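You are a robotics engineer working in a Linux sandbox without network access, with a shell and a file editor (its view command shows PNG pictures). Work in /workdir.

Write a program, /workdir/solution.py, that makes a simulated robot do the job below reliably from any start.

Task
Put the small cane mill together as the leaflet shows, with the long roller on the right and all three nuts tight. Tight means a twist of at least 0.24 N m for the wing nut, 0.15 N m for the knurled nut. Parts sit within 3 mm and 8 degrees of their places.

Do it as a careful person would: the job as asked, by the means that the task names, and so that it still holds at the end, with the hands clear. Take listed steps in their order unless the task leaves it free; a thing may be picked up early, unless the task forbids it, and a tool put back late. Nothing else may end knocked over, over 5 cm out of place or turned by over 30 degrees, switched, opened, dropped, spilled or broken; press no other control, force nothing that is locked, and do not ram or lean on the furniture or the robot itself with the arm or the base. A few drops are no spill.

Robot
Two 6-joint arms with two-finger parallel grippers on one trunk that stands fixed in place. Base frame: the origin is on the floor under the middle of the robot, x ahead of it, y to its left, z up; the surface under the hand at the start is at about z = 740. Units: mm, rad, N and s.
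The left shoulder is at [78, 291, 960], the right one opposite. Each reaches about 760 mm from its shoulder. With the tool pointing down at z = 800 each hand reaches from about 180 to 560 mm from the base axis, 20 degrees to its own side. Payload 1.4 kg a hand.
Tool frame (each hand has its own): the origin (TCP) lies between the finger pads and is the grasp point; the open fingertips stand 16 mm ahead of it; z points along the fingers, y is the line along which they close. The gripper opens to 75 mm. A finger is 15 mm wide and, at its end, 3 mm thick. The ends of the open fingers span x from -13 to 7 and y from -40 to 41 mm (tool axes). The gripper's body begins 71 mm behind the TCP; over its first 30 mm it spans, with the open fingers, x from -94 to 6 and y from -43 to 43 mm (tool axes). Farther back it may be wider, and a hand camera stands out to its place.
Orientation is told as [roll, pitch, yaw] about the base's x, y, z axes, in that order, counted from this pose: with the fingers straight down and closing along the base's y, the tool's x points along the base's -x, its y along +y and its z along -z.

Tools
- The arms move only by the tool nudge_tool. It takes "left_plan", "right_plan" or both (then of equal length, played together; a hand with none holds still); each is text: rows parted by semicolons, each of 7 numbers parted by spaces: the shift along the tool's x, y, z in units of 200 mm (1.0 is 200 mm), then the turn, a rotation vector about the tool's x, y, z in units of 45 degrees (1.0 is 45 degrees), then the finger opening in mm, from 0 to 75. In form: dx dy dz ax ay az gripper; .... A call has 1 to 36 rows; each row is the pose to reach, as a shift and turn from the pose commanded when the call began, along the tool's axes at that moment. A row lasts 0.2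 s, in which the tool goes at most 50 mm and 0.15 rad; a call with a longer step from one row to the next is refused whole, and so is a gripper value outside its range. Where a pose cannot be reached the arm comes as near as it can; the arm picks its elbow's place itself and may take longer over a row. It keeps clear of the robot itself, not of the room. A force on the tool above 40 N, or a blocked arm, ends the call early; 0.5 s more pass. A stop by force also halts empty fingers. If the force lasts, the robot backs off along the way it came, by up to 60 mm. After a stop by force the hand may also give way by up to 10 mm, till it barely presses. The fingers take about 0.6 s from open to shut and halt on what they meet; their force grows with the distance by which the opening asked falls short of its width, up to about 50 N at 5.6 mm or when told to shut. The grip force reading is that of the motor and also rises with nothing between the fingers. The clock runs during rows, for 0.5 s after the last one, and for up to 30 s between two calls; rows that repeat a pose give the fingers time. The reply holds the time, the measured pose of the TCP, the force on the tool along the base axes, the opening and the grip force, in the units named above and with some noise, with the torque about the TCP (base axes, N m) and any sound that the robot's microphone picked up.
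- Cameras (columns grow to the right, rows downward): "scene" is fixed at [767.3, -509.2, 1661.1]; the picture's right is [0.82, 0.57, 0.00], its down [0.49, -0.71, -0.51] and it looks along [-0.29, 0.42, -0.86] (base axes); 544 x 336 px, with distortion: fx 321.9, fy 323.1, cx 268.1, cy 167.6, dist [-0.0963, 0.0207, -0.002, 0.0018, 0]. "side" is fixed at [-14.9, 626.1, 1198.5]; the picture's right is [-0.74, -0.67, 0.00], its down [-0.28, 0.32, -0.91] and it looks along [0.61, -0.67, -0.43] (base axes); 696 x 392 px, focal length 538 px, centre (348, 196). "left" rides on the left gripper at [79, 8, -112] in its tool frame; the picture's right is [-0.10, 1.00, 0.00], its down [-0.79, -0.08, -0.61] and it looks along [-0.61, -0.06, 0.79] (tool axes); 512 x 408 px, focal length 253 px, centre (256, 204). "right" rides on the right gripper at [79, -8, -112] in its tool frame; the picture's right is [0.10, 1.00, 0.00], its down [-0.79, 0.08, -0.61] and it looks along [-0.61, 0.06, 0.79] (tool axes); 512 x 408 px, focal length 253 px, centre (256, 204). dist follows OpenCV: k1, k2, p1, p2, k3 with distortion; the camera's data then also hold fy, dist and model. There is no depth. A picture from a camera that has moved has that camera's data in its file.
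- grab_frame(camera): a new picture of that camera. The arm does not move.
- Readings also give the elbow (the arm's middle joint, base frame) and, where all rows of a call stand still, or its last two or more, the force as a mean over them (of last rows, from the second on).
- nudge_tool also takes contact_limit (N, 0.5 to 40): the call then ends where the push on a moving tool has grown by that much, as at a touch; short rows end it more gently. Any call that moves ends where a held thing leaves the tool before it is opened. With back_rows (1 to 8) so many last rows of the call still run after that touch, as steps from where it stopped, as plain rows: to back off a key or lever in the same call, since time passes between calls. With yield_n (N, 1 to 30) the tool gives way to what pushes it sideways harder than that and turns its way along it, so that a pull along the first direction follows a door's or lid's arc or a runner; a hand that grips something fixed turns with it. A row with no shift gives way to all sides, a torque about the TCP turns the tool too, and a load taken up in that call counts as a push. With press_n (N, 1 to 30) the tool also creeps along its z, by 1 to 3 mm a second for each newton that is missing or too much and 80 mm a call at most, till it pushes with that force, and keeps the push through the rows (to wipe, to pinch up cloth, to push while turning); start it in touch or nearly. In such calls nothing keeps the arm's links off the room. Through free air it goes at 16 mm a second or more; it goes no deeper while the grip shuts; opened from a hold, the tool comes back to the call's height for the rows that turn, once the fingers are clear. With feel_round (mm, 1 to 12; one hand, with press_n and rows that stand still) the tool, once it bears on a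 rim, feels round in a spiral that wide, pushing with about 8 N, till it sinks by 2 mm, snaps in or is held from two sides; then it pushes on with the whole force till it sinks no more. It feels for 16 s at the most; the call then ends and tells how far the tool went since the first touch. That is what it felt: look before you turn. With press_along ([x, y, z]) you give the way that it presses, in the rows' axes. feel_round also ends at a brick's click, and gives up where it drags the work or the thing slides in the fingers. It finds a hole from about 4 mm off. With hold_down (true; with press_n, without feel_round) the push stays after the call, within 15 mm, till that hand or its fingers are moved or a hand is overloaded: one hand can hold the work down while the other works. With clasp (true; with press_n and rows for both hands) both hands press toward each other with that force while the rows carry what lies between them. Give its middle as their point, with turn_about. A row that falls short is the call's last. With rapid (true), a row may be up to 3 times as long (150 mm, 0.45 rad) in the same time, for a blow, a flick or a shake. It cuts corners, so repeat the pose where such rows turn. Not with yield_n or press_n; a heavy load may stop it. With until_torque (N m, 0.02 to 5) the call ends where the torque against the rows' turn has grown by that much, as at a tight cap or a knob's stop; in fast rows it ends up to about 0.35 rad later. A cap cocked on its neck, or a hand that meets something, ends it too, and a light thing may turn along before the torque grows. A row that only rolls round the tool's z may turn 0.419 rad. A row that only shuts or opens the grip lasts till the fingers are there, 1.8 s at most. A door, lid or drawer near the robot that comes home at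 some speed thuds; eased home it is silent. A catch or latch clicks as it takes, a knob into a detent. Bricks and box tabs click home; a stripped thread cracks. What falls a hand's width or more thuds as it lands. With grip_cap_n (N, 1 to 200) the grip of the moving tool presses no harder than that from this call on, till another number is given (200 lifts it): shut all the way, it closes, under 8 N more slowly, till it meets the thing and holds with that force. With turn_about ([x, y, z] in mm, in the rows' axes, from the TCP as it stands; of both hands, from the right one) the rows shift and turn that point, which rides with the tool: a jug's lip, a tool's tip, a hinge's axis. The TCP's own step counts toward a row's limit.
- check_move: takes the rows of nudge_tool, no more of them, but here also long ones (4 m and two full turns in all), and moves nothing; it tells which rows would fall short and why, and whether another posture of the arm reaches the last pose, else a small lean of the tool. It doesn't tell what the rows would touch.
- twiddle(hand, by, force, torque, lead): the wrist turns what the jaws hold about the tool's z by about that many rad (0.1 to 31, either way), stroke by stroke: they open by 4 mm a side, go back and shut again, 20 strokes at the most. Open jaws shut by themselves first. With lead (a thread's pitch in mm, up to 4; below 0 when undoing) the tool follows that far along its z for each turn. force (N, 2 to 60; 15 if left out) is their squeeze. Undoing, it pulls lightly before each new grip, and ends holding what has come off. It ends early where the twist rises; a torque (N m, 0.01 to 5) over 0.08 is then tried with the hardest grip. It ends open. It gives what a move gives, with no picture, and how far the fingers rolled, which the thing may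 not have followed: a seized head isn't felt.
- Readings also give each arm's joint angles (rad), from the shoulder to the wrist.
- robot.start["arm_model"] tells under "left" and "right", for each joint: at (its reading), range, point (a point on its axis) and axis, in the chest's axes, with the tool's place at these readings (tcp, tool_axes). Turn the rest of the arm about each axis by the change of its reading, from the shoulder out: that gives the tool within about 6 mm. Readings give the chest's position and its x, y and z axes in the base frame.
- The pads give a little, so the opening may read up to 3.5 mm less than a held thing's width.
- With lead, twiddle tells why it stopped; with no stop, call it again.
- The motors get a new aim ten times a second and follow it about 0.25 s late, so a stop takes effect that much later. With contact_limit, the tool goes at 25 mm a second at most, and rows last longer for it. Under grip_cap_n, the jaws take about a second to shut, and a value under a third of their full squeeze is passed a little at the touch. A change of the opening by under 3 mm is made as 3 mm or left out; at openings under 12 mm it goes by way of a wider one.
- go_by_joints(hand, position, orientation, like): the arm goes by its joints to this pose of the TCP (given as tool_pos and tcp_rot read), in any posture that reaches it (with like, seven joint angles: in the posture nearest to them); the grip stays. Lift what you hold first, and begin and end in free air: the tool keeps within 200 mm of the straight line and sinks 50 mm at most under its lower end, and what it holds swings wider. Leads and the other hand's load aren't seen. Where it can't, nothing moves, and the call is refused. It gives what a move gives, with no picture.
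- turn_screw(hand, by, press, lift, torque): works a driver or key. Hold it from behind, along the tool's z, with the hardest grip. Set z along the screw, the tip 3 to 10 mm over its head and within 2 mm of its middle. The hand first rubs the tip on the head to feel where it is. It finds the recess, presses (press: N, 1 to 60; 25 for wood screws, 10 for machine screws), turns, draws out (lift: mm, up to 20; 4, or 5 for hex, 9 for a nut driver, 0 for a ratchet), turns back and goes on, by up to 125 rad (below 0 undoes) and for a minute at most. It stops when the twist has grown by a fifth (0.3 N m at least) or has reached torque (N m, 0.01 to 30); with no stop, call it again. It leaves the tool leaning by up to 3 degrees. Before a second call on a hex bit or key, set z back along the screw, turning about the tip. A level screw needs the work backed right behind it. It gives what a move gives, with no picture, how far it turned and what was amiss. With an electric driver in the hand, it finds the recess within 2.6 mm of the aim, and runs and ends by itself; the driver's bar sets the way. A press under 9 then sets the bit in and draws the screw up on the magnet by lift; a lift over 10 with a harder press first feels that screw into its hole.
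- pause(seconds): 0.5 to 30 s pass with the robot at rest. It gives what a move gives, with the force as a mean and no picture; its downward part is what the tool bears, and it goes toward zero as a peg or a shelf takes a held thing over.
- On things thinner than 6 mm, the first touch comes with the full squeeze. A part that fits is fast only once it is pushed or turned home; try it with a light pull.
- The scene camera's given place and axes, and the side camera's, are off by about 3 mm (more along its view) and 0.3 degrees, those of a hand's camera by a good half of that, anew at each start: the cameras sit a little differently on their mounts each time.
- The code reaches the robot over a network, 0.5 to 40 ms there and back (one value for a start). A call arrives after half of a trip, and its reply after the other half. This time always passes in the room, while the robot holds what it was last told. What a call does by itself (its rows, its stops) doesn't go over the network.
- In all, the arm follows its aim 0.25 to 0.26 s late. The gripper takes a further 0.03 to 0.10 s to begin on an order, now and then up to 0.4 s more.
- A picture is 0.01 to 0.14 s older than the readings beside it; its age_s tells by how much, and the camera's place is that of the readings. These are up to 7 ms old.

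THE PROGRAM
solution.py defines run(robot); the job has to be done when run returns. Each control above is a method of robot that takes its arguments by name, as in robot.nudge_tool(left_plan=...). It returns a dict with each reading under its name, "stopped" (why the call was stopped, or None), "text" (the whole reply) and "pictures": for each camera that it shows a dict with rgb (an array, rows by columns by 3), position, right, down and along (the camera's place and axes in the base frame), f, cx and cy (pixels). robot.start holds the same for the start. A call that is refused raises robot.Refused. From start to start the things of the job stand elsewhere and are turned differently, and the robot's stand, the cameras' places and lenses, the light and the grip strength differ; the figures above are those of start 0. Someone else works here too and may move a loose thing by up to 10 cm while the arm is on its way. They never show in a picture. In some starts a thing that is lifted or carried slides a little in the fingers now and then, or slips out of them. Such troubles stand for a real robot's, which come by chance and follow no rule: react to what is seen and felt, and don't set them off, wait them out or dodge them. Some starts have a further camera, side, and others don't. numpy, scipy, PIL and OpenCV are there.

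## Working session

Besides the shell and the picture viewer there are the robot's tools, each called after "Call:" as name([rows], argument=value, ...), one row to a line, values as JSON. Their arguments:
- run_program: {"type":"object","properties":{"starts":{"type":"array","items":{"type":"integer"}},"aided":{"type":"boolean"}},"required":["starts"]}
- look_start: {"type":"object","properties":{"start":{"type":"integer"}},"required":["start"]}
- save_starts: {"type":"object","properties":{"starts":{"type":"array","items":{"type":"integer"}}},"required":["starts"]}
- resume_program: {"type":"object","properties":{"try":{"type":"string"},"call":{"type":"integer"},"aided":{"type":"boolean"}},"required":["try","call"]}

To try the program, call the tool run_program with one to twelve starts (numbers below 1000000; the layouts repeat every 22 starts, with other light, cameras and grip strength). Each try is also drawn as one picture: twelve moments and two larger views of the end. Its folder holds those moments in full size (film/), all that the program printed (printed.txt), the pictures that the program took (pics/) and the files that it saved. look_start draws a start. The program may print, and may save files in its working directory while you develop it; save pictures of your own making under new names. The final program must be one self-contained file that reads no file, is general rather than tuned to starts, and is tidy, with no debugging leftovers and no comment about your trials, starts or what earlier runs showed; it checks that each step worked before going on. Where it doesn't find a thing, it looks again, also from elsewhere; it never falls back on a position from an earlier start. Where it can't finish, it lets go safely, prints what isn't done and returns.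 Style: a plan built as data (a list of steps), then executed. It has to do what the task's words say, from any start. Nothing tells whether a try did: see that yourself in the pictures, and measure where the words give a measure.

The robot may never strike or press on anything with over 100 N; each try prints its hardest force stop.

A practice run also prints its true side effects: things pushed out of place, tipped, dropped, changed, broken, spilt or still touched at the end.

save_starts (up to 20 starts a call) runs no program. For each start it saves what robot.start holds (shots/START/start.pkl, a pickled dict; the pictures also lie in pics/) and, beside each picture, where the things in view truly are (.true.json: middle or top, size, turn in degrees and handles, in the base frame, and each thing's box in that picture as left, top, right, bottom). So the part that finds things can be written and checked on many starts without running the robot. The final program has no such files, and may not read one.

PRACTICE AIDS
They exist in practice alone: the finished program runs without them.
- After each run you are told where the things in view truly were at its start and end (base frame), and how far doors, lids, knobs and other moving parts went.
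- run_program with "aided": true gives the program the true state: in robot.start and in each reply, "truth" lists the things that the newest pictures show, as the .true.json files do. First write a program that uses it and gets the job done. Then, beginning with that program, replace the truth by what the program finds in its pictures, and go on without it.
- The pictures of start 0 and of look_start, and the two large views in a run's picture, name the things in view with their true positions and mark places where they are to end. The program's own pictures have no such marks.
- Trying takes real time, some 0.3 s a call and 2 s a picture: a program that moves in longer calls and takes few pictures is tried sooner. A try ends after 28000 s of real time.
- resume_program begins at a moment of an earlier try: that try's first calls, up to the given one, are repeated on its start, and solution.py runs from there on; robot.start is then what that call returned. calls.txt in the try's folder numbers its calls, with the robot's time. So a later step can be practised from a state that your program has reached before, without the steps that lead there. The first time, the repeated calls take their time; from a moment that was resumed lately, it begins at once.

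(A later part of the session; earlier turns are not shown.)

Call:
run_program(starts=[80,81,82,83,84,85,86,87,88,89,90,91])

```text
start 80: the program ran to its end; ended at 2087 s after 1131 calls; force stops 0; side effects: none; picture: runs/081_start80/film.png
truly, at the start (base frame, mm): brass bush middle [482.0, 122.0, 750.0], turned -105.0 degrees; short roller middle [621.0, 215.0, 799.0], turned -81.0 degrees; mill gear middle [618.0, -230.0, 749.0], turned -93.0 degrees; brass bush middle [516.0, 188.0, 750.0], turned -69.0 degrees; long roller middle [632.0, 144.0, 811.0], turned -81.0 degrees; mill gear middle [636.0, -341.0, 749.0], turned -91.0 degrees; bridge plate middle [389.0, 146.0, 757.0], turned -61.0 degrees; mill crank middle [544.0, -273.0, 770.0], turned -82.0 degrees; drain strainer middle [535.0, 263.0, 755.0], turned -110.0 degrees; wing nut middle [367.0, -139.0, 750.0], turned 3.0 degrees; wing nut middle [348.0, -260.0, 750.0], turned 1.0 degrees; knurled nut middle [483.0, -371.0, 747.0], turned -60.0 degrees; bridge rest middle [389.0, 146.0, 746.0], turned -61.0 degrees; drilled block middle [627.0, 179.0, 751.0], turned -81.0 degrees
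truly, at the end (base frame, mm): brass bush middle [534.0, -26.0, 791.0], turned -109.0 degrees; short roller middle [535.0, -26.0, 838.0], turned -104.0 degrees; mill gear middle [536.0, -26.0, 880.0], turned -6.0 degrees; brass bush middle [535.0, -74.0, 791.0], turned -102.0 degrees; long roller middle [535.0, -74.0, 851.0], turned -165.0 degrees; mill gear middle [535.0, -74.0, 879.0], turned -74.0 degrees; bridge plate middle [535.0, -50.0, 863.0], turned 90.0 degrees; mill crank middle [584.0, -59.0, 919.0], turned 17.0 degrees; drain strainer middle [476.0, -51.0, 795.0], turned -142.0 degrees; wing nut middle [535.0, 35.0, 879.0], turned -13.0 degrees; wing nut middle [535.0, -135.0, 879.0], turned 17.0 degrees; knurled nut middle [535.0, -74.0, 910.0], turned -42.0 degrees; bridge rest middle [389.0, 146.0, 746.0], turned -61.0 degrees
find the mill and its parts
put the strainer into the spout
press in the left bush
see that the left bush is home
press in the right bush
see that the right bush is home
stand the short roller on the left
see that the short roller is upright
stand the long roller on the right
see that the long roller is upright
see that the short roller is still upright
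lay the bridge plate on
put the left wing nut on
tighten the left wing nut
put the right wing nut on
tighten the right wing nut
put the left gear on
put the right gear on
put the crank on
put the knurled nut on
hold the crank and tighten the knurled nut
turn the crank as the leaflet shows it
see that every part is still in its seat
take the hands away
The mill is put together.

start 81: the program ran to its end; ended at 2035 s after 1011 calls; force stops 0; side effects: none; picture: runs/081_start81/film.png
truly, at the start (base frame, mm): brass bush middle [443.0, 29.0, 750.0], turned -61.0 degrees; short roller middle [619.0, 236.0, 799.0], turned -67.0 degrees; mill gear middle [641.0, -240.0, 749.0], turned -83.0 degrees; brass bush middle [547.0, 103.0, 750.0], turned -90.0 degrees; long roller middle [647.0, 170.0, 811.0], turned -67.0 degrees; mill gear middle [641.0, -318.0, 749.0], turned -97.0 degrees; bridge plate middle [435.0, 233.0, 757.0], turned -68.0 degrees; mill crank middle [568.0, -311.0, 770.0], turned -93.0 degrees; drain strainer middle [541.0, 216.0, 755.0], turned -65.0 degrees; wing nut middle [501.0, -234.0, 750.0], turned 3.0 degrees; wing nut middle [475.0, -341.0, 750.0], turned 30.0 degrees; knurled nut middle [521.0, -394.0, 747.0], turned -119.0 degrees; bridge rest middle [435.0, 233.0, 746.0], turned -68.0 degrees
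truly, at the end (base frame, mm): brass bush middle [535.0, -26.0, 791.0], turned -37.0 degrees; short roller middle [535.0, -26.0, 838.0], turned -105.0 degrees; mill gear middle [536.0, -26.0, 880.0], turned -7.0 degrees; brass bush middle [535.0, -74.0, 791.0], turned -63.0 degrees; long roller middle [535.0, -74.0, 850.0], turned -166.0 degrees; mill gear middle [534.0, -74.0, 879.0], turned -76.0 degrees; bridge plate middle [535.0, -50.0, 863.0], turned -90.0 degrees; mill crank middle [584.0, -60.0, 919.0], turned 16.0 degrees; drain strainer middle [476.0, -51.0, 795.0], turned -102.0 degrees; wing nut middle [535.0, 35.0, 879.0], turned -13.0 degrees; wing nut middle [535.0, -135.0, 879.0], turned 14.0 degrees; knurled nut middle [535.0, -74.0, 910.0], turned -87.0 degrees; bridge rest middle [435.0, 233.0, 746.0], turned -68.0 degrees
find the mill and its parts
put the strainer into the spout
press in the left bush
see that the left bush is home
press in the right bush
see that the right bush is home
stand the short roller on the left
see that the short roller is upright
stand the long roller on the right
see that the long roller is upright
see that the short roller is still upright
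lay the bridge plate on
put the left wing nut on
tighten the left wing nut
put the right wing nut on
tighten the right wing nut
put the left gear on
put the right gear on
put the crank on
put the knurled nut on
hold the crank and tighten the knurled nut
turn the crank as the leaflet shows it
see that every part is still in its seat
take the hands away
The mill is put together.

start 82: the program ran to its end; ended at 2205 s after 1173 calls; force stops 0; side effects: none; picture: runs/081_start82/film.png
truly, at the start (base frame, mm): brass bush middle [426.0, 26.0, 750.0], turned -110.0 degrees; short roller middle [666.0, 164.0, 799.0], turned -112.0 degrees; mill gear middle [649.0, -230.0, 749.0], turned -93.0 degrees; brass bush middle [519.0, 134.0, 750.0], turned -102.0 degrees; long roller middle [639.0, 97.0, 811.0], turned -112.0 degrees; mill gear middle [653.0, -337.0, 749.0], turned -66.0 degrees; bridge plate middle [449.0, 194.0, 757.0], turned -98.0 degrees; mill crank middle [551.0, -284.0, 770.0], turned -105.0 degrees; drain strainer middle [542.0, 290.0, 755.0], turned -70.0 degrees; wing nut middle [362.0, -131.0, 750.0], turned 3.0 degrees; wing nut middle [398.0, -177.0, 750.0], turned 34.0 degrees; knurled nut middle [404.0, -254.0, 747.0], turned -113.0 degrees; bridge rest middle [449.0, 194.0, 746.0], turned -98.0 degrees
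truly, at the end (base frame, mm): brass bush middle [534.0, -27.0, 791.0], turned -87.0 degrees; short roller middle [535.0, -26.0, 838.0], turned -103.0 degrees; mill gear middle [535.0, -26.0, 880.0], turned -6.0 degrees; brass bush middle [535.0, -74.0, 791.0], turned -128.0 degrees; long roller middle [535.0, -75.0, 851.0], turned -166.0 degrees; mill gear middle [535.0, -74.0, 879.0], turned -74.0 degrees; bridge plate middle [534.0, -51.0, 863.0], turned -90.0 degrees; mill crank middle [584.0, -61.0, 919.0], turned 16.0 degrees; drain strainer middle [475.0, -50.0, 795.0], turned -117.0 degrees; wing nut middle [535.0, 35.0, 879.0], turned -13.0 degrees; wing nut middle [535.0, -135.0, 879.0], turned 17.0 degrees; knurled nut middle [535.0, -75.0, 910.0], turned -123.0 degrees; bridge rest middle [450.0, 193.0, 746.0], turned -98.0 degrees
find the mill and its parts
put the strainer into the spout
press in the left bush
see that the left bush is home
press in the right bush
see that the right bush is home
stand the short roller on the left
see that the short roller is upright
stand the long roller on the right
see that the long roller is upright
see that the short roller is still upright
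lay the bridge plate on
put the left wing nut on
tighten the left wing nut
put the right wing nut on
tighten the right wing nut
put the left gear on
put the right gear on
  the right arm was stopped: stopped in row 12 (right hand): the held thing left the tool; the commanded pose is now the measured one
put the right gear on
put the crank on
put the knurled nut on
hold the crank and tighten the knurled nut
turn the crank as the leaflet shows it
see that every part is still in its seat
take the hands away
The mill is put together.

start 83: the program ran to its end; ended at 2131 s after 1053 calls; force stops 0; side effects: none; picture: runs/081_start83/film.png
truly, at the start (base frame, mm): brass bush middle [505.0, 117.0, 750.0], turned -121.0 degrees; short roller middle [662.0, 238.0, 799.0], turned -108.0 degrees; mill gear middle [668.0, -141.0, 749.0], turned -92.0 degrees; brass bush middle [491.0, 191.0, 750.0], turned -70.0 degrees; long roller middle [640.0, 169.0, 811.0], turned -108.0 degrees; mill gear middle [635.0, -279.0, 749.0], turned -118.0 degrees; bridge plate middle [361.0, 92.0, 757.0], turned -52.0 degrees; mill crank middle [545.0, -270.0, 770.0], turned -111.0 degrees; drain strainer middle [548.0, 266.0, 755.0], turned -80.0 degrees; wing nut middle [418.0, -162.0, 750.0], turned -55.0 degrees; wing nut middle [416.0, -249.0, 750.0], turned 42.0 degrees; knurled nut middle [346.0, -305.0, 747.0], turned -128.0 degrees; bridge rest middle [361.0, 92.0, 746.0], turned -52.0 degrees
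truly, at the end (base frame, mm): brass bush middle [535.0, -26.0, 791.0], turned -126.0 degrees; short roller middle [536.0, -26.0, 838.0], turned -106.0 degrees; mill gear middle [534.0, -75.0, 879.0], turned -76.0 degrees; brass bush middle [535.0, -74.0, 791.0], turned -105.0 degrees; long roller middle [535.0, -74.0, 851.0], turned -166.0 degrees; mill gear middle [536.0, -26.0, 880.0], turned -8.0 degrees; bridge plate middle [535.0, -50.0, 863.0], turned -90.0 degrees; mill crank middle [584.0, -60.0, 919.0], turned 17.0 degrees; drain strainer middle [476.0, -50.0, 795.0], turned -118.0 degrees; wing nut middle [535.0, 35.0, 879.0], turned -8.0 degrees; wing nut middle [535.0, -135.0, 879.0], turned 18.0 degrees; knurled nut middle [535.0, -75.0, 910.0], turned 174.0 degrees; bridge rest middle [361.0, 92.0, 746.0], turned -52.0 degrees
find the mill and its parts
put the strainer into the spout
press in the left bush
see that the left bush is home
press in the right bush
see that the right bush is home
stand the short roller on the left
see that the short roller is upright
stand the long roller on the right
see that the long roller is upright
see that the short roller is still upright
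lay the bridge plate on
put the left wing nut on
tighten the left wing nut
put the right wing nut on
tighten the right wing nut
put the left gear on
put the right gear on
put the crank on
put the knurled nut on
hold the crank and tighten the knurled nut
turn the crank as the leaflet shows it
see that every part is still in its seat
take the hands away
The mill is put together.

start 84: the program ran to its end; ended at 2090 s after 1071 calls; force stops 0; side effects: none; picture: runs/081_start84/film.png
truly, at the start (base frame, mm): brass bush middle [540.0, 104.0, 750.0], turned -67.0 degrees; short roller middle [623.0, 198.0, 799.0], turned -78.0 degrees; mill gear middle [668.0, -198.0, 749.0], turned -66.0 degrees; brass bush middle [455.0, 203.0, 750.0], turned -99.0 degrees; long roller middle [639.0, 128.0, 811.0], turned -78.0 degrees; mill gear middle [673.0, -300.0, 749.0], turned -108.0 degrees; bridge plate middle [349.0, 103.0, 757.0], turned -72.0 degrees; mill crank middle [554.0, -306.0, 770.0], turned -106.0 degrees; drain strainer middle [477.0, 138.0, 755.0], turned -54.0 degrees; wing nut middle [385.0, -171.0, 750.0], turned -29.0 degrees; wing nut middle [359.0, -271.0, 750.0], turned -9.0 degrees; knurled nut middle [422.0, -259.0, 747.0], turned -86.0 degrees; bridge rest middle [349.0, 103.0, 746.0], turned -72.0 degrees; drilled block middle [631.0, 163.0, 751.0], turned -78.0 degrees
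truly, at the end (base frame, mm): brass bush middle [534.0, -74.0, 791.0], turned -60.0 degrees; short roller middle [535.0, -26.0, 838.0], turned -102.0 degrees; mill gear middle [535.0, -26.0, 879.0], turned -5.0 degrees; brass bush middle [535.0, -26.0, 791.0], turned -84.0 degrees; long roller middle [534.0, -74.0, 851.0], turned -166.0 degrees; mill gear middle [534.0, -75.0, 879.0], turned -76.0 degrees; bridge plate middle [535.0, -50.0, 863.0], turned -90.0 degrees; mill crank middle [584.0, -60.0, 919.0], turned 17.0 degrees; drain strainer middle [476.0, -51.0, 795.0], turned -75.0 degrees; wing nut middle [535.0, 35.0, 879.0], turned -9.0 degrees; wing nut middle [535.0, -135.0, 879.0], turned 17.0 degrees; knurled nut middle [534.0, -74.0, 910.0], turned -172.0 degrees; bridge rest middle [349.0, 103.0, 746.0], turned -72.0 degrees
find the mill and its parts
put the strainer into the spout
press in the left bush
see that the left bush is home
press in the right bush
see that the right bush is home
stand the short roller on the left
see that the short roller is upright
stand the long roller on the right
see that the long roller is upright
see that the short roller is still upright
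lay the bridge plate on
put the left wing nut on
tighten the left wing nut
put the right wing nut on
tighten the right wing nut
put the left gear on
put the right gear on
put the crank on
put the knurled nut on
hold the crank and tighten the knurled nut
turn the crank as the leaflet shows it
see that every part is still in its seat
take the hands away
The mill is put together.

start 85: the program ran to its end; ended at 2131 s after 1066 calls; force stops 0; side effects: none; picture: runs/081_start85/film.png
truly, at the start (base frame, mm): brass bush middle [544.0, 102.0, 750.0], turned -105.0 degrees; short roller middle [643.0, 137.0, 799.0], turned -89.0 degrees; mill gear middle [685.0, -111.0, 749.0], turned -108.0 degrees; brass bush middle [529.0, 191.0, 750.0], turned -62.0 degrees; long roller middle [645.0, 65.0, 811.0], turned -89.0 degrees; mill gear middle [623.0, -281.0, 749.0], turned -93.0 degrees; bridge plate middle [416.0, 158.0, 757.0], turned -65.0 degrees; mill crank middle [550.0, -311.0, 770.0], turned -104.0 degrees; drain strainer middle [524.0, 261.0, 755.0], turned -56.0 degrees; wing nut middle [417.0, -134.0, 750.0], turned -1.0 degrees; wing nut middle [441.0, -183.0, 750.0], turned 20.0 degrees; knurled nut middle [390.0, -303.0, 747.0], turned -97.0 degrees; bridge rest middle [416.0, 158.0, 746.0], turned -65.0 degrees
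truly, at the end (base frame, mm): brass bush middle [535.0, -26.0, 791.0], turned -51.0 degrees; short roller middle [535.0, -26.0, 838.0], turned -103.0 degrees; mill gear middle [535.0, -75.0, 879.0], turned -166.0 degrees; brass bush middle [534.0, -74.0, 791.0], turned -99.0 degrees; long roller middle [535.0, -75.0, 850.0], turned -167.0 degrees; mill gear middle [536.0, -26.0, 880.0], turned -5.0 degrees; bridge plate middle [535.0, -51.0, 863.0], turned 90.0 degrees; mill crank middle [584.0, -60.0, 919.0], turned 17.0 degrees; drain strainer middle [476.0, -51.0, 795.0], turned -108.0 degrees; wing nut middle [535.0, 35.0, 879.0], turned -9.0 degrees; wing nut middle [535.0, -135.0, 879.0], turned 16.0 degrees; knurled nut middle [535.0, -75.0, 910.0], turned -172.0 degrees; bridge rest middle [416.0, 158.0, 746.0], turned -65.0 degrees
find the mill and its parts
put the strainer into the spout
press in the left bush
see that the left bush is home
press in the right bush
see that the right bush is home
stand the short roller on the left
see that the short roller is upright
stand the long roller on the right
see that the long roller is upright
see that the short roller is still upright
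lay the bridge plate on
put the left wing nut on
tighten the left wing nut
put the right wing nut on
tighten the right wing nut
put the left gear on
put the right gear on
put the crank on
put the knurled nut on
hold the crank and tighten the knurled nut
turn the crank as the leaflet shows it
see that every part is still in its seat
take the hands away
The mill is put together.

start 86: the program ran to its end; ended at 2072 s after 1036 calls; force stops 0; side effects: none; picture: runs/081_start86/film.png
truly, at the start (base frame, mm): brass bush middle [433.0, 2.0, 750.0], turned -111.0 degrees; short roller middle [633.0, 212.0, 799.0], turned -70.0 degrees; mill gear middle [667.0, -105.0, 749.0], turned -56.0 degrees; brass bush middle [534.0, 183.0, 750.0], turned -101.0 degrees; long roller middle [657.0, 144.0, 811.0], turned -70.0 degrees; mill gear middle [636.0, -198.0, 749.0], turned -82.0 degrees; bridge plate middle [432.0, 222.0, 757.0], turned -75.0 degrees; mill crank middle [530.0, -252.0, 770.0], turned -84.0 degrees; drain strainer middle [558.0, 267.0, 755.0], turned -79.0 degrees; wing nut middle [403.0, -110.0, 750.0], turned -42.0 degrees; wing nut middle [362.0, -199.0, 750.0], turned 9.0 degrees; knurled nut middle [580.0, -306.0, 747.0], turned -121.0 degrees; bridge rest middle [432.0, 222.0, 746.0], turned -75.0 degrees; drilled block middle [645.0, 178.0, 751.0], turned -70.0 degrees
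truly, at the end (base frame, mm): brass bush middle [534.0, -26.0, 791.0], turned -32.0 degrees; short roller middle [535.0, -26.0, 838.0], turned -105.0 degrees; mill gear middle [534.0, -74.0, 879.0], turned -74.0 degrees; brass bush middle [535.0, -74.0, 791.0], turned -130.0 degrees; long roller middle [534.0, -74.0, 851.0], turned -164.0 degrees; mill gear middle [535.0, -26.0, 880.0], turned -8.0 degrees; bridge plate middle [535.0, -50.0, 863.0], turned -90.0 degrees; mill crank middle [584.0, -60.0, 919.0], turned 16.0 degrees; drain strainer middle [476.0, -50.0, 795.0], turned -116.0 degrees; wing nut middle [535.0, 35.0, 879.0], turned -11.0 degrees; wing nut middle [535.0, -135.0, 879.0], turned 19.0 degrees; knurled nut middle [534.0, -74.0, 910.0], turned -97.0 degrees; bridge rest middle [432.0, 222.0, 746.0], turned -75.0 degrees
find the mill and its parts
put the strainer into the spout
  the strainer is not where it was
put the strainer into the spout
press in the left bush
see that the left bush is home
press in the right bush
see that the right bush is home
stand the short roller on the left
see that the short roller is upright
stand the long roller on the right
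see that the long roller is upright
see that the short roller is still upright
lay the bridge plate on
put the left wing nut on
tighten the left wing nut
put the right wing nut on
tighten the right wing nut
put the left gear on
put the right gear on
put the crank on
put the knurled nut on
hold the crank and tighten the knurled nut
turn the crank as the leaflet shows it
see that every part is still in its seat
take the hands away
The mill is put together.

start 87: the program ran to its end; ended at 2277 s after 1163 calls; force stops 0; side effects: none; picture: runs/081_start87/film.png
truly, at the start (base frame, mm): brass bush middle [534.0, 102.0, 750.0], turned -102.0 degrees; short roller middle [646.0, 171.0, 799.0], turned -88.0 degrees; mill gear middle [660.0, -213.0, 749.0], turned -94.0 degrees; brass bush middle [488.0, 96.0, 750.0], turned -78.0 degrees; long roller middle [648.0, 99.0, 811.0], turned -88.0 degrees; mill gear middle [635.0, -300.0, 749.0], turned -73.0 degrees; bridge plate middle [442.0, 240.0, 757.0], turned -60.0 degrees; mill crank middle [549.0, -253.0, 770.0], turned -74.0 degrees; drain strainer middle [566.0, 169.0, 755.0], turned -118.0 degrees; wing nut middle [417.0, -153.0, 750.0], turned -7.0 degrees; wing nut middle [377.0, -303.0, 750.0], turned -19.0 degrees; knurled nut middle [402.0, -351.0, 747.0], turned -124.0 degrees; bridge rest middle [442.0, 240.0, 746.0], turned -60.0 degrees
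truly, at the end (base frame, mm): brass bush middle [535.0, -74.0, 791.0], turned -79.0 degrees; short roller middle [535.0, -27.0, 838.0], turned -98.0 degrees; mill gear middle [535.0, -27.0, 880.0], turned 0.0 degrees; brass bush middle [534.0, -26.0, 791.0], turned -62.0 degrees; long roller middle [534.0, -74.0, 850.0], turned -172.0 degrees; mill gear middle [534.0, -74.0, 879.0], turned -79.0 degrees; bridge plate middle [534.0, -51.0, 863.0], turned -90.0 degrees; mill crank middle [584.0, -60.0, 919.0], turned 16.0 degrees; drain strainer middle [476.0, -50.0, 795.0], turned -161.0 degrees; wing nut middle [535.0, 35.0, 879.0], turned -18.0 degrees; wing nut middle [535.0, -135.0, 879.0], turned 20.0 degrees; knurled nut middle [534.0, -74.0, 910.0], turned -98.0 degrees; bridge rest middle [443.0, 240.0, 746.0], turned -60.0 degrees
find the mill and its parts
put the strainer into the spout
press in the left bush
see that the left bush is home
press in the right bush
see that the right bush is home
stand the short roller on the left
see that the short roller is upright
stand the long roller on the right
see that the long roller is upright
see that the short roller is still upright
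lay the bridge plate on
put the left wing nut on
tighten the left wing nut
put the right wing nut on
tighten the right wing nut
put the left gear on
put the right gear on
put the crank on
put the knurled nut on
hold the crank and tighten the knurled nut
turn the crank as the leaflet shows it
see that every part is still in its seat
take the hands away
The mill is put together.

start 88: the program ran to its end; ended at 2184 s after 1155 calls; force stops 0; side effects: none; picture: runs/081_start88/film.png
truly, at the start (base frame, mm): brass bush middle [416.0, 31.0, 750.0], turned -126.0 degrees; short roller middle [654.0, 249.0, 799.0], turned -104.0 degrees; mill gear middle [620.0, -220.0, 749.0], turned -90.0 degrees; brass bush middle [558.0, 138.0, 750.0], turned -115.0 degrees; long roller middle [637.0, 179.0, 811.0], turned -104.0 degrees; mill gear middle [619.0, -304.0, 749.0], turned -97.0 degrees; bridge plate middle [439.0, 191.0, 757.0], turned -51.0 degrees; mill crank middle [553.0, -306.0, 770.0], turned -95.0 degrees; drain strainer middle [549.0, 247.0, 755.0], turned -99.0 degrees; wing nut middle [401.0, -101.0, 750.0], turned -23.0 degrees; wing nut middle [412.0, -284.0, 750.0], turned 30.0 degrees; knurled nut middle [344.0, -231.0, 747.0], turned -108.0 degrees; bridge rest middle [439.0, 191.0, 746.0], turned -51.0 degrees
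truly, at the end (base frame, mm): brass bush middle [534.0, -26.0, 791.0], turned -124.0 degrees; short roller middle [535.0, -26.0, 838.0], turned -104.0 degrees; mill gear middle [536.0, -26.0, 880.0], turned -6.0 degrees; long roller middle [535.0, -74.0, 851.0], turned -166.0 degrees; mill gear middle [535.0, -73.0, 879.0], turned -75.0 degrees; bridge plate middle [535.0, -49.0, 863.0], turned 90.0 degrees; mill crank middle [584.0, -60.0, 919.0], turned 16.0 degrees; drain strainer middle [476.0, -51.0, 795.0], turned -154.0 degrees; wing nut middle [535.0, 35.0, 879.0], turned -10.0 degrees; wing nut middle [535.0, -135.0, 879.0], turned 18.0 degrees; knurled nut middle [535.0, -74.0, 910.0], turned -132.0 degrees; bridge rest middle [440.0, 191.0, 746.0], turned -51.0 degrees
find the mill and its parts
put the strainer into the spout
  the strainer is not where it was
put the strainer into the spout
press in the left bush
see that the left bush is home
press in the right bush
see that the right bush is home
stand the short roller on the left
see that the short roller is upright
stand the long roller on the right
see that the long roller is upright
see that the short roller is still upright
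lay the bridge plate on
put the left wing nut on
tighten the left wing nut
put the right wing nut on
tighten the right wing nut
put the left gear on
put the right gear on
put the crank on
put the knurled nut on
hold the crank and tighten the knurled nut
turn the crank as the leaflet shows it
see that every part is still in its seat
take the hands away
The mill is put together.

start 89: the program ran to its end; ended at 2133 s after 1109 calls; force stops 0; side effects: none; picture: runs/081_start89/film.png
truly, at the start (base frame, mm): brass bush middle [515.0, 104.0, 750.0], turned -84.0 degrees; short roller middle [616.0, 187.0, 799.0], turned -82.0 degrees; mill gear middle [625.0, -230.0, 749.0], turned -62.0 degrees; brass bush middle [522.0, 198.0, 750.0], turned -92.0 degrees; long roller middle [626.0, 115.0, 811.0], turned -82.0 degrees; mill gear middle [626.0, -346.0, 749.0], turned -69.0 degrees; bridge plate middle [408.0, 129.0, 757.0], turned -124.0 degrees; mill crank middle [538.0, -299.0, 770.0], turned -100.0 degrees; drain strainer middle [534.0, 257.0, 755.0], turned -68.0 degrees; wing nut middle [407.0, -121.0, 750.0], turned 4.0 degrees; wing nut middle [342.0, -199.0, 750.0], turned 8.0 degrees; knurled nut middle [372.0, -319.0, 747.0], turned -88.0 degrees; bridge rest middle [408.0, 129.0, 746.0], turned -124.0 degrees; drilled block middle [621.0, 151.0, 751.0], turned -82.0 degrees
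truly, at the end (base frame, mm): brass bush middle [535.0, -25.0, 791.0], turned -60.0 degrees; short roller middle [535.0, -26.0, 838.0], turned -102.0 degrees; mill gear middle [535.0, -26.0, 879.0], turned -4.0 degrees; brass bush middle [534.0, -74.0, 791.0], turned -123.0 degrees; long roller middle [534.0, -74.0, 851.0], turned -169.0 degrees; mill gear middle [534.0, -75.0, 879.0], turned -79.0 degrees; bridge plate middle [535.0, -50.0, 863.0], turned -90.0 degrees; mill crank middle [584.0, -61.0, 919.0], turned 15.0 degrees; drain strainer middle [476.0, -50.0, 795.0], turned -103.0 degrees; wing nut middle [535.0, 35.0, 879.0], turned -22.0 degrees; wing nut middle [535.0, -135.0, 879.0], turned 15.0 degrees; knurled nut middle [534.0, -74.0, 910.0], turned 150.0 degrees; bridge rest middle [408.0, 129.0, 746.0], turned -124.0 degrees
find the mill and its parts
put the strainer into the spout
press in the left bush
see that the left bush is home
press in the right bush
see that the right bush is home
stand the short roller on the left
see that the short roller is upright
stand the long roller on the right
see that the long roller is upright
see that the short roller is still upright
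lay the bridge plate on
put the left wing nut on
tighten the left wing nut
put the right wing nut on
tighten the right wing nut
put the left gear on
put the right gear on
put the crank on
put the knurled nut on
hold the crank and tighten the knurled nut
turn the crank as the leaflet shows it
see that every part is still in its seat
take the hands away
The mill is put together.

start 90: the program ran to its end; ended at 2082 s after 1049 calls; force stops 0; side effects: none; picture: runs/081_start90/film.png
truly, at the start (base frame, mm): brass bush middle [446.0, 17.0, 750.0], turned -67.0 degrees; short roller middle [642.0, 193.0, 799.0], turned -87.0 degrees; mill gear middle [627.0, -189.0, 749.0], turned -100.0 degrees; brass bush middle [547.0, 159.0, 750.0], turned -82.0 degrees; long roller middle [646.0, 121.0, 811.0], turned -87.0 degrees; mill gear middle [615.0, -278.0, 749.0], turned -91.0 degrees; bridge plate middle [471.0, 197.0, 757.0], turned -97.0 degrees; mill crank middle [533.0, -265.0, 770.0], turned -85.0 degrees; drain strainer middle [560.0, 289.0, 755.0], turned -106.0 degrees; wing nut middle [445.0, -175.0, 750.0], turned -55.0 degrees; wing nut middle [394.0, -233.0, 750.0], turned 7.0 degrees; knurled nut middle [567.0, -366.0, 747.0], turned -97.0 degrees; bridge rest middle [471.0, 197.0, 746.0], turned -97.0 degrees
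truly, at the end (base frame, mm): brass bush middle [534.0, -26.0, 791.0], turned 11.0 degrees; short roller middle [535.0, -27.0, 838.0], turned -104.0 degrees; mill gear middle [534.0, -74.0, 879.0], turned -74.0 degrees; brass bush middle [534.0, -74.0, 791.0], turned -121.0 degrees; long roller middle [534.0, -74.0, 850.0], turned -166.0 degrees; mill gear middle [535.0, -27.0, 879.0], turned -6.0 degrees; bridge plate middle [534.0, -51.0, 863.0], turned -90.0 degrees; mill crank middle [583.0, -60.0, 919.0], turned 16.0 degrees; drain strainer middle [475.0, -50.0, 795.0], turned -152.0 degrees; wing nut middle [535.0, 35.0, 879.0], turned -11.0 degrees; wing nut middle [535.0, -135.0, 879.0], turned 14.0 degrees; knurled nut middle [534.0, -74.0, 910.0], turned -80.0 degrees; bridge rest middle [471.0, 197.0, 746.0], turned -97.0 degrees
find the mill and its parts
put the strainer into the spout
press in the left bush
see that the left bush is home
press in the right bush
see that the right bush is home
stand the short roller on the left
see that the short roller is upright
stand the long roller on the right
see that the long roller is upright
see that the short roller is still upright
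lay the bridge plate on
put the left wing nut on
tighten the left wing nut
put the right wing nut on
tighten the right wing nut
put the left gear on
put the right gear on
  the fingers do not get to the gear
put the right gear on
put the crank on
put the knurled nut on
hold the crank and tighten the knurled nut
turn the crank as the leaflet shows it
see that every part is still in its seat
take the hands away
The mill is put together.

start 91: the program ran to its end; ended at 2385 s after 1219 calls; force stops 0; side effects: none; picture: runs/081_start91/film.png
truly, at the start (base frame, mm): brass bush middle [538.0, 106.0, 750.0], turned -71.0 degrees; short roller middle [629.0, 177.0, 799.0], turned -78.0 degrees; mill gear middle [605.0, -232.0, 749.0], turned -114.0 degrees; brass bush middle [461.0, 175.0, 750.0], turned -69.0 degrees; long roller middle [643.0, 106.0, 811.0], turned -78.0 degrees; mill gear middle [618.0, -325.0, 749.0], turned -107.0 degrees; bridge plate middle [365.0, 88.0, 757.0], turned -80.0 degrees; mill crank middle [526.0, -249.0, 770.0], turned -86.0 degrees; drain strainer middle [434.0, 251.0, 755.0], turned -107.0 degrees; wing nut middle [422.0, -111.0, 750.0], turned -32.0 degrees; wing nut middle [423.0, -227.0, 750.0], turned 16.0 degrees; knurled nut middle [442.0, -341.0, 747.0], turned -77.0 degrees; bridge rest middle [365.0, 88.0, 746.0], turned -80.0 degrees; drilled block middle [636.0, 141.0, 751.0], turned -78.0 degrees
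truly, at the end (base frame, mm): brass bush middle [535.0, -74.0, 791.0], turned -49.0 degrees; short roller middle [535.0, -26.0, 838.0], turned -102.0 degrees; mill gear middle [535.0, -26.0, 880.0], turned 176.0 degrees; brass bush middle [534.0, -26.0, 791.0], turned -95.0 degrees; long roller middle [534.0, -74.0, 850.0], turned -166.0 degrees; mill gear middle [534.0, -74.0, 879.0], turned -77.0 degrees; bridge plate middle [535.0, -50.0, 863.0], turned -89.0 degrees; mill crank middle [584.0, -61.0, 919.0], turned 15.0 degrees; drain strainer middle [476.0, -50.0, 795.0], turned -132.0 degrees; wing nut middle [535.0, 35.0, 879.0], turned -20.0 degrees; wing nut middle [535.0, -135.0, 879.0], turned 18.0 degrees; knurled nut middle [534.0, -74.0, 910.0], turned -67.0 degrees; bridge rest middle [365.0, 88.0, 746.0], turned -80.0 degrees
find the mill and its parts
put the strainer into the spout
press in the left bush
see that the left bush is home
press in the right bush
see that the right bush is home
stand the short roller on the left
see that the short roller is upright
stand the long roller on the right
see that the long roller is upright
see that the short roller is still upright
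lay the bridge plate on
put the left wing nut on
tighten the left wing nut
put the right wing nut on
tighten the right wing nut
put the left gear on
  the gear is not where it was
put the left gear on
  the gear is not where it was
put the left gear on
  the gear is not where it was
put the left gear on
  the gear is not where it was
put the left gear on
put the right gear on
put the crank on
put the knurled nut on
hold the crank and tighten the knurled nut
turn the crank as the leaflet shows it
see that every part is still in its seat
take the hands away
The mill is put together.
```

```bash
cd /workdir && cmp solution.py old/mill081.py && echo same; grep -n "ATTEMPTS" mill.py; ls runs/081_start91 runs/081_start91/film; ls runs/081_start91/pics | wc -l; ls runs/081_start91/pics | tail -5; cat sheet.py; head -5 runs/081_start91/calls.txt | cut -c1-200
```

```text
same
2470:ATTEMPTS = 6
2502:            if tries[number] > ATTEMPTS:
runs/081_start91:
calls.txt
film
film.png
pics
printed.txt
solution.py

runs/081_start91/film:
00_0s.png
01_57s.png
02_117s.png
03_235s.png
04_367s.png
05_570s.png
06_788s.png
07_978s.png
08_1207s.png
09_1654s.png
10_2034s.png
11_2385s.png
642
992_right.png
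993_left.json
993_left.png
999_right.json
999_right.png
import sys,glob,os,cv2,numpy as np
d=sys.argv[1]; ns=[int(a) for a in sys.argv[2:]]
calls=[int(l.split()[0]) for l in open(f'/workdir/runs/{d}/calls.txt') if 'grab_frame' in l]
fs=sorted((int(os.path.basename(p).split('_')[0]),p) for p in glob.glob(f'/workdir/runs/{d}/pics/*.png'))
fs=dict(zip(calls,[p for n,p in fs if n]))
ims=[]
for n in ns:
    n=min(fs,key=lambda c:abs(c-n)); im=cv2.imread(fs[n])
    im=(255*(im/255)**0.75).astype(np.uint8)
    cv2.putText(im,'#%d '%n+fs[n].split('_')[-1][:-4],(4,18),0,0.6,(0,255,255),2); ims.append(im)
while len(ims)%3: ims.append(ims[0]*0)
cv2.imwrite('/workdir/v/a.png',np.vstack([np.hstack(ims[i:i+3]) for i in range(0,len(ims),3)]))
1 1.2 s go_by_joints
2 2.1 s go_by_joints
3 2.4 s check_move
4 6.3 s nudge_tool
5 6.4 s grab_frame
```

View /workdir/runs/081_start88/film.png

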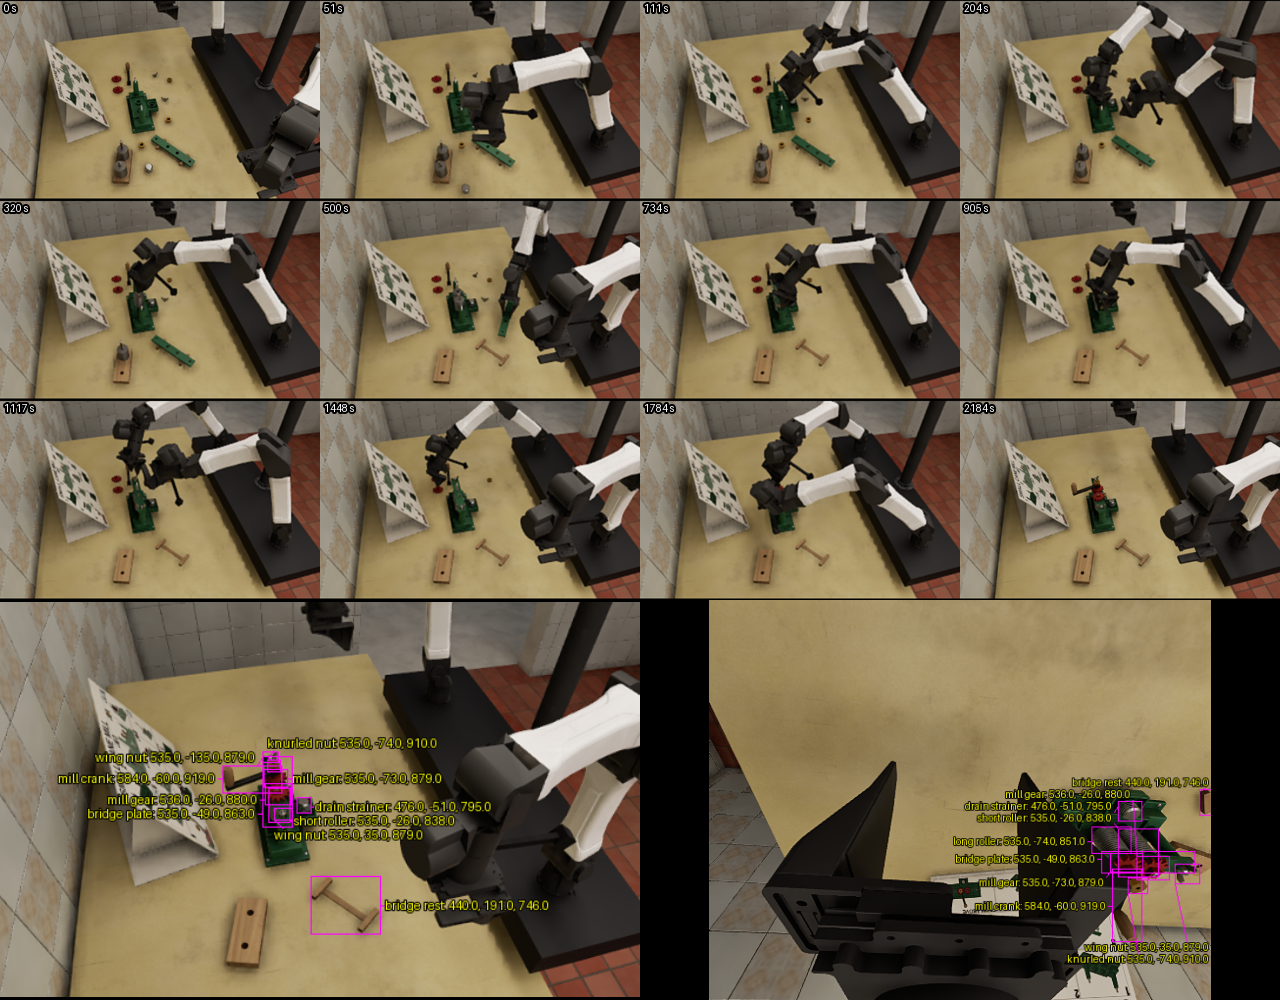

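View /workdir/runs/081_start91/film.png

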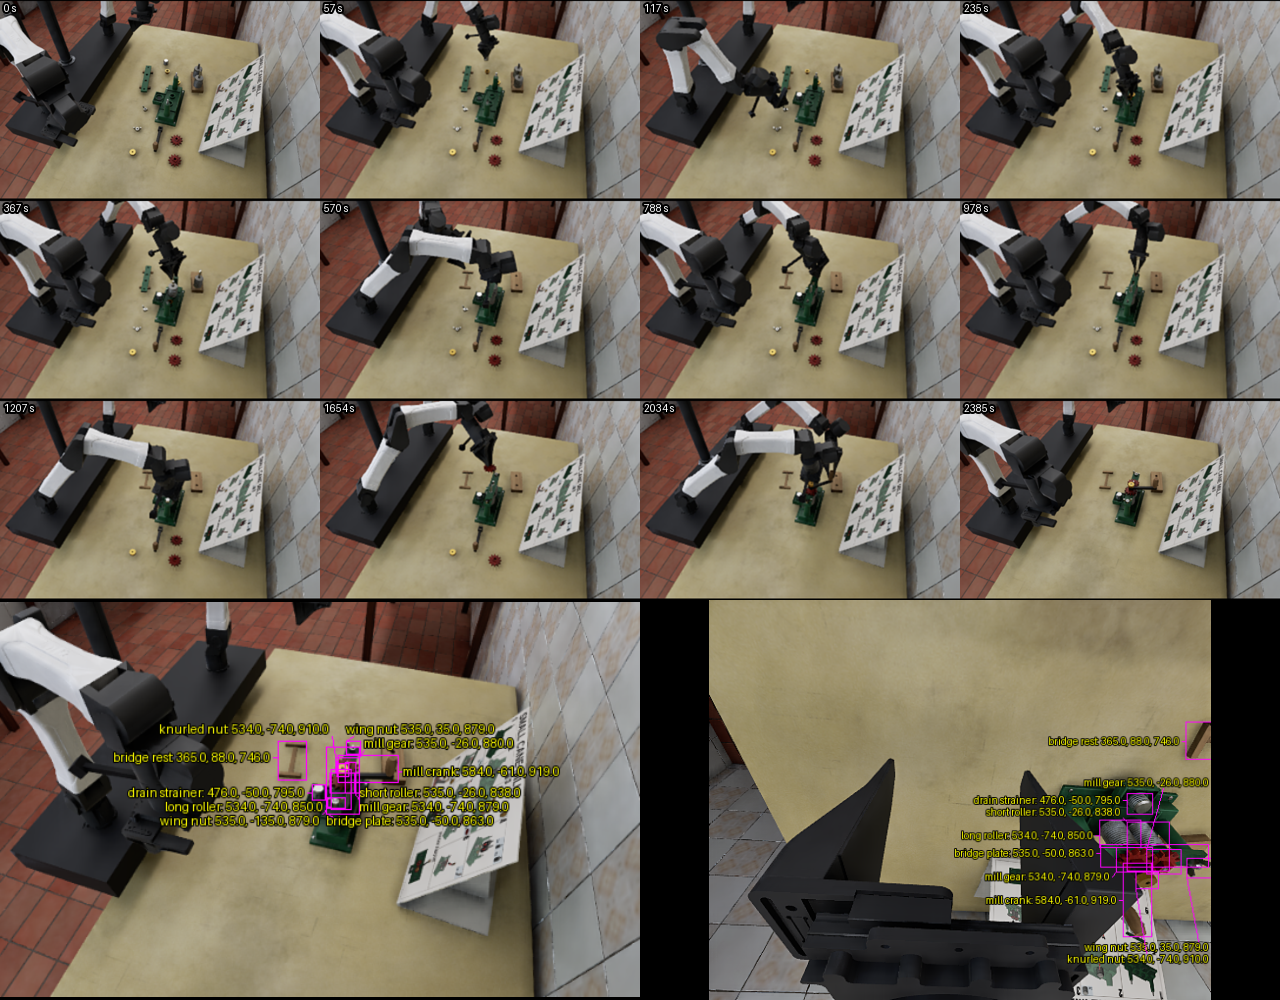

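```bash
cd /workdir && awk '$2>1350 && $2<1660 && /grab_frame/ {printf "%s(%d) ", $1,$2}' runs/081_start91/calls.txt; echo; echo; awk '$2>225 && $2<440 && /grab_frame/ {printf "%s(%d) ", $1,$2}' runs/081_start88/calls.txt; echo; awk '$2>2120 && /grab_frame/ {printf "%s(%d) ", $1,$2}' runs/081_start88/calls.txt; echo; sed -n 1060,1080p mill.py; grep -n "def look" -A48 mill.py; grep -n "def fetch" -A32 mill.py
```

```text
689(1393) 712(1453) 720(1464) 723(1469) 729(1476) 731(1478) 735(1487) 738(1489) 741(1494) 742(1494) 749(1506) 752(1510) 755(1514) 758(1519) 761(1525) 764(1528) 767(1533) 768(1533) 775(1545) 778(1549) 781(1553) 784(1557) 787(1563) 790(1566) 793(1571) 794(1571) 801(1583) 804(1587) 807(1591) 810(1596) 813(1600) 816(1603) 817(1604) 824(1616) 827(1619) 830(1622) 833(1626) 836(1630) 839(1633) 842(1638) 844(1639) 847(1644) 851(1655) 

146(228) 148(229) 150(232) 153(240) 157(249) 158(249) 160(252) 161(253) 163(256) 164(256) 168(266) 169(266) 171(268) 172(268) 177(274) 178(275) 182(281) 183(281) 189(295) 192(297) 195(302) 197(303) 200(309) 203(316) 207(325) 208(325) 211(332) 212(332) 215(338) 216(339) 218(342) 219(342) 222(346) 223(346) 227(353) 228(353) 234(364) 237(367) 240(372) 242(376) 244(379) 246(380) 249(386) 252(394) 256(403) 257(403) 261(413) 262(413) 265(417) 266(417) 271(427) 272(427) 278(439) 
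1113(2125) 1115(2127) 1124(2144) 1126(2146) 1128(2150) 1130(2153) 1132(2154) 1134(2156) 1138(2161) 1140(2165) 1142(2168) 1144(2169) 1146(2170) 1150(2175) 1151(2175) 
ALONG = np.array([1, 0, 0])
TOPPLED = [Fall(74, 90), Fall(90, 0), Fall(107, 90)]
STANCES = {
    'mill': Stance([0], 4 * QUARTER, 0.34),
    'plate': Stance([12, 0], 2 * QUARTER, 0.45),
    'crank': Stance([0], 4 * QUARTER, 0.38, [Fall(89, 12, ALONG), Fall(89, 12, -ALONG)]),
    'gear': Stance([0], QUARTER, 0.2),
    'long roller': Stance([8], QUARTER, 0.33, TOPPLED),
    'short roller': Stance([8], QUARTER, 0.33, TOPPLED),
    'bush': Stance([0], 0, 0.38, [Fall(68, 0), Fall(90, 12), Fall(180, 104)]),
    'knurled nut': Stance([0], 0, 0.38, [Fall(90, 25), Fall(180, 104)]),
    'strainer': Stance([0], 0, 0.38, [Fall(90, 15), Fall(180, 105)]),
    'wing nut': Stance([0], 2 * QUARTER, 0.35, [Fall(109, 35, ALONG)]),
}
LOOKALIKES = [['plate'], ['crank'], ['gear'], ['long roller', 'short roller'], ['bush', 'knurled nut'],
              ['strainer', 'wing nut']]
NUDGE = np.array([3, 3, 0.5, 0.02, 0.02, 0.15])
SLIP = np.array([2.5, 0.2, 2.5, 0.01, 0.08, 0.02])
Find = namedtuple('Find', 'merit pose')


1237:    def look(self, arm, thing, settled=True):
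1238-        """Takes a picture and learns from it, last about this thing; returns the share of its edges that showed."""
1239-        picture, nudge = self.shoot(arm, thing), thing.shape.jolts(thing.pose, NUDGE)
1240-        if thing.parent is arm:
1241-            fit = self.follow_held(picture, thing, settled)
1242-        elif isinstance(thing.parent, Arm):
1243-            self.belief.loosen(thing.slot, [0.1] * 3 + [0.002] * 3)
1244-            fit = self.sight(picture, thing)
1245-        elif not settled:
1246-            fit = self.follow_turned(picture, thing, [0, 0, 0, 0, 0, 0.15] if thing.parent else nudge)
1247-        elif thing.parent:
1248-            fit = self.sight(picture, thing)
1249-        else:
1250-            fit = self.learn(picture, thing, self.track(picture, thing, nudge)[0])
1251-        return self.share_shown(picture, thing, fit)
1252-
1253-    def share_shown(self, picture, thing, fit):
1254-        """Also counts the misses of a thing in plain view; the mill's own edges must not pass for those of a part."""
1255-        if fit and fit.share > self.LIKELY:
1256-            if thing.shape.colours[0] == 'green' or self.fitter(picture, thing.shape, thing).greenness(fit.pose) < 0.5:
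1257-                thing.misses = 0
1258-                return fit.share
1259-        thing.misses += bool(fit and fit.count > 50)
1260-        return 0
1261-
1262-    # finding things
1263-
1264-    def charts(self, pictures):
1265-        """Each picture's colour maps, with what is known already left out."""
1266-        masks = (sum(picture.outline(*body) for body in self.fitter(picture, None).screens) for picture in pictures)
1267-        return [picture.colours(cv2.dilate(mask, np.ones((3, 3))) > 0) for picture, mask in zip(pictures, masks)]
1268-
1269-    def votes(self, kind, lie, pictures, charts):
1270-        """The poses at which the colours of a thing that lies so best stand out in the pictures, each with its score."""
1271-        shape = SHAPES[kind]
1272-        probes = {colour: apply(lie, points) for colour, points in shape.probes().items()}
1273-        girth = np.linalg.norm(apply(lie, np.vstack(shape.solids))[:, :2], axis=1).max()
1274-        colour, points = next(iter(probes.items()))
1275-        middle = points[:, 2].mean() * UP
1276-        core = {colour: points[np.argsort(np.linalg.norm(points - middle, axis=1))[:6]]}
1277-        ring = {colour: middle + [(girth + 12) * rot_z(a)[0] for a in np.arange(10) * np.pi / 5]}
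1278-
1279-        def vote(spots, yaw, probes):
1280-            evidence = np.vstack([picture.sample(chart[colour], spots, points @ rot_z(-yaw))
1281-                                  for picture, chart in zip(pictures, charts) for colour, points in probes.items()])
1282-            return evidence.sum(0) / (abs(evidence).sum(0) + 0.5 * len(evidence) / len(pictures))
1283-
1284-        def contrast(spots):
1285-            return vote(spots, 0, core) > np.maximum(vote(spots, 0, ring) + 0.4, 0)
--
1974:    def look(self, settled=True):
1975-        check_held(self.world, self.arm, settled)
1976-        if self.watcher:
1977-            self.world.look(self.watcher, self.thing)
1978-
1979-    def approach(self):
1980-        """Arrives a little to one side where a neighbour stands close."""
1981-        world, arm, rim, room = self.world, self.arm, self.seat.rim, Room(self.world, self.arm)
1982-        aside = max(np.outer([0, -10, 10], self.base.pose[:3, 1]),
1983-                    key=lambda step: min(room.gaps(shifted(self.tool(rim + 10), step))[0, -1], 7))
1984-        low = shifted(self.tool(rim + 10), aside)
1985-        travel(world, arm, arm.true_pose(raised(arm, arm.posture(low), low[2, 3] + 16)))
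1986-        check_held(world, arm, False)
1987-        arm.ease(shifted(self.tool(rim + 10), aside))
1988-        if watch(world, arm.partner, self.target(rim)[:3, 3], rim + 10 - self.goal[2, 3]):
1989-            self.watcher = arm.partner
1990-        self.look()
1991-
1992-    def miss(self):
1993-        """By how much the thing would miss its entry if the shoulder alone lowered it."""
1994-        off = self.thing.position - self.target(self.seat.rim)[:3, 3]
1995-        return np.linalg.norm(off - off[2] * self.arm.swoop(self.thing.position)[0])
1996-
1997-    def aim(self):
1998-        """Comes down again and again until the arm happens to rest right over the entry."""
1999-        for tolerance in np.linspace(0.55, 1.3, 12):
2000-            self.arm.ease(shifted(self.tool(self.seat.rim), 4 * self.arm.swoop(self.thing.position)[0]))
2001-            if self.miss() < tolerance + 0.2:
2002-                self.look()
2003-                if self.miss() < tolerance:
2004-                    return
2005-
2006-    def wiggle(self):
2007-        """Presses lightly and works the thing to and fro."""
2008-        centre = self.target(self.height())[:3, 3]
2009-        square = self.seat.shaft is not None
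2010-        poses = [shifted(swung(self.tool(self.height()), centre, square * 0.16 * np.sin(angle / 3)),
2011-                         2.2 * np.sin(angle / 6) * rot_z(angle)[0]) for angle in np.linspace(0, 6 * np.pi, 31)]
2012-        self.arm.drag(poses, 4)
2013-
2014-    def sinks_to(self, height):
2015-        """Goes straight down, with a wiggle where it catches; tells whether it got there."""
2016-        start = self.height()
2017-        self.arm.drag([self.tool(each) for each in np.linspace(start, height - 1.5, int(abs(start - height) / 3) + 3)])
2018-        if self.height() > height + 3:
2019-            self.wiggle()
2020-        return self.height() < height + 3
2021-
2022-    def enter(self, depth):
--
2239:    def look(self):
2240-        self.world.belief.loosen(self.nut.slot, [0.1, 0.1, 0.6, 0.003, 0.003, 0])
2241-        confirm(self.world, self.arm, self.nut, False)
2242-
2243-    def come(self):
2244-        """Brings the open fingers over the nut."""
2245-        park(self.world, self.arm.partner)
2246-        travel(self.world, self.arm, self.hold(self.first, 42), self.gape)
2247-        self.look()
2248-        self.choose_start(True)
2249-        self.arm.glide(self.hold(self.start, 18))
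2250-
2251-    def choose_start(self, square):
2252-        """Where asked to, the fingers meet a wing nut squarely: at its hub or, less firmly, at the tips of its wings."""
2253-        self.start, self.firm = self.first, True
2254-        if square and self.nut.kind == 'wing nut':
2255-            hub = self.first + 8 * DEG - (self.first + 14 * DEG - yaw_of(self.nut.pose)) % np.pi
2256-            self.firm = hub > self.last + 25 * DEG
2257-            self.start = min(self.first, hub if self.firm else hub + 102 * DEG)
2258-
2259-    def back(self, snug=False):
2260-        """Opens the fingers and turns them back round the nut; they would glance off a snug nut's wings if askew."""
2261-        arm, heading = self.arm, heading_of(self.arm.pose)
2262-        arm.release(self.gape)
2263-        if snug:
2264-            self.look()
2265-        self.choose_start(snug)
2266-        headings = np.linspace(heading, self.start, int(abs(self.start - heading) / 0.13) + 2)
2267-        arm.follow([arm.posture(self.hold(each, 8)) for each in headings])
2268-
2269-    def take(self, look):
2270-        """Shuts the fingers on the nut, at the beginning of a stroke."""
2271-        for tolerance in (3, 3, 3.5, 4, 4, 4.5, 5):
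2272-            self.arm.ease(self.hold(self.start))
2273-            if look:
2274-                self.look()
2275-            if np.linalg.norm(self.arm.position - self.hold(self.start)[:3, 3]) < tolerance:
2276-                self.arm.send([self.arm.aim] * 2, 0)
2277-                if self.arm.opening > 10:
2278-                    return
2279-                self.arm.set_grip(self.gape)
2280-                look = True
2281-        raise Trouble(f'the fingers miss the {self.nut.kind}')
2282-
2283-    def turn(self, start, angles, **options):
2284-        """Turns the nut from one angle to another, counted from this pose of the tool; tells whether it was stopped."""
2285-        if self.world.steadying and self.world.steadying.opening < KNOB_GRIPS[0].width - 5:
2286-            raise Trouble('the crank has slipped out of the fingers')
2287-        before, centre = heading_of(self.arm.pose), apply(self.world.mill.pose, self.seat.place)
1914:def fetch(world, kind, goals, rise):
1915-    """Takes up a thing in a grip that suits a goal on the mill and the way down to it; returns the hand and that goal."""
1916-    def end(thing):
1917-        return Place(world, thing, [world.mill.pose @ goal for goal in goals], GRIPS[kind], 2, rise)
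1918-
1919-    def first_sight(thing):
1920-        start = place_of(world, thing, table_grips(thing))
1921-        carry = plan_carry(start, end(thing))
1922-        if not carry.arm:
1923-            carry = plan_carry(start, start)
1924-            carry = carry._replace(cost=carry.cost + 1e3)
1925-        return carry, thing
1926-
1927-    for carries_left in range(7, -1, -1):
1928-        find(world, kind)
1929-        carry, thing = min(map(first_sight, world.loose(kind)), key=lambda option: option[0].cost)
1930-        if not carry.arm:
1931-            world.lose(thing)
1932-            raise Trouble(f'no hand reaches the {kind}')
1933-        inspect(world, thing, carry)
1934-        carry, last = plan_next(world, thing, end(thing), carries_left)
1935-        goal = inverse(world.mill.pose) @ carry.goal
1936-        world.tried.append(carry)
1937-        take(world, thing, carry)
1938-        if last:
1939-            return carry.arm, flat_pose(*goals[0][:3, 3], yaw_of(goal))
1940-        set_down(world, carry.arm, carry.goal)
1941-        world.tried.pop()
1942-    raise Trouble(f'the {kind} does not stay upright')
1943-
1944-
1945-# ----------------------------------------------------------------------------------- fitting
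1946-
```

```bash
cd /workdir && python3 sheet.py 081_start88 182 183 256 257 1150 1151 && cp v/a.png v/s88.png && python3 sheet.py 081_start91 723 729 731 735 738 741 742 767 793 816 842 844 && cp v/a.png v/s91.png
```

```text
(no output)
```

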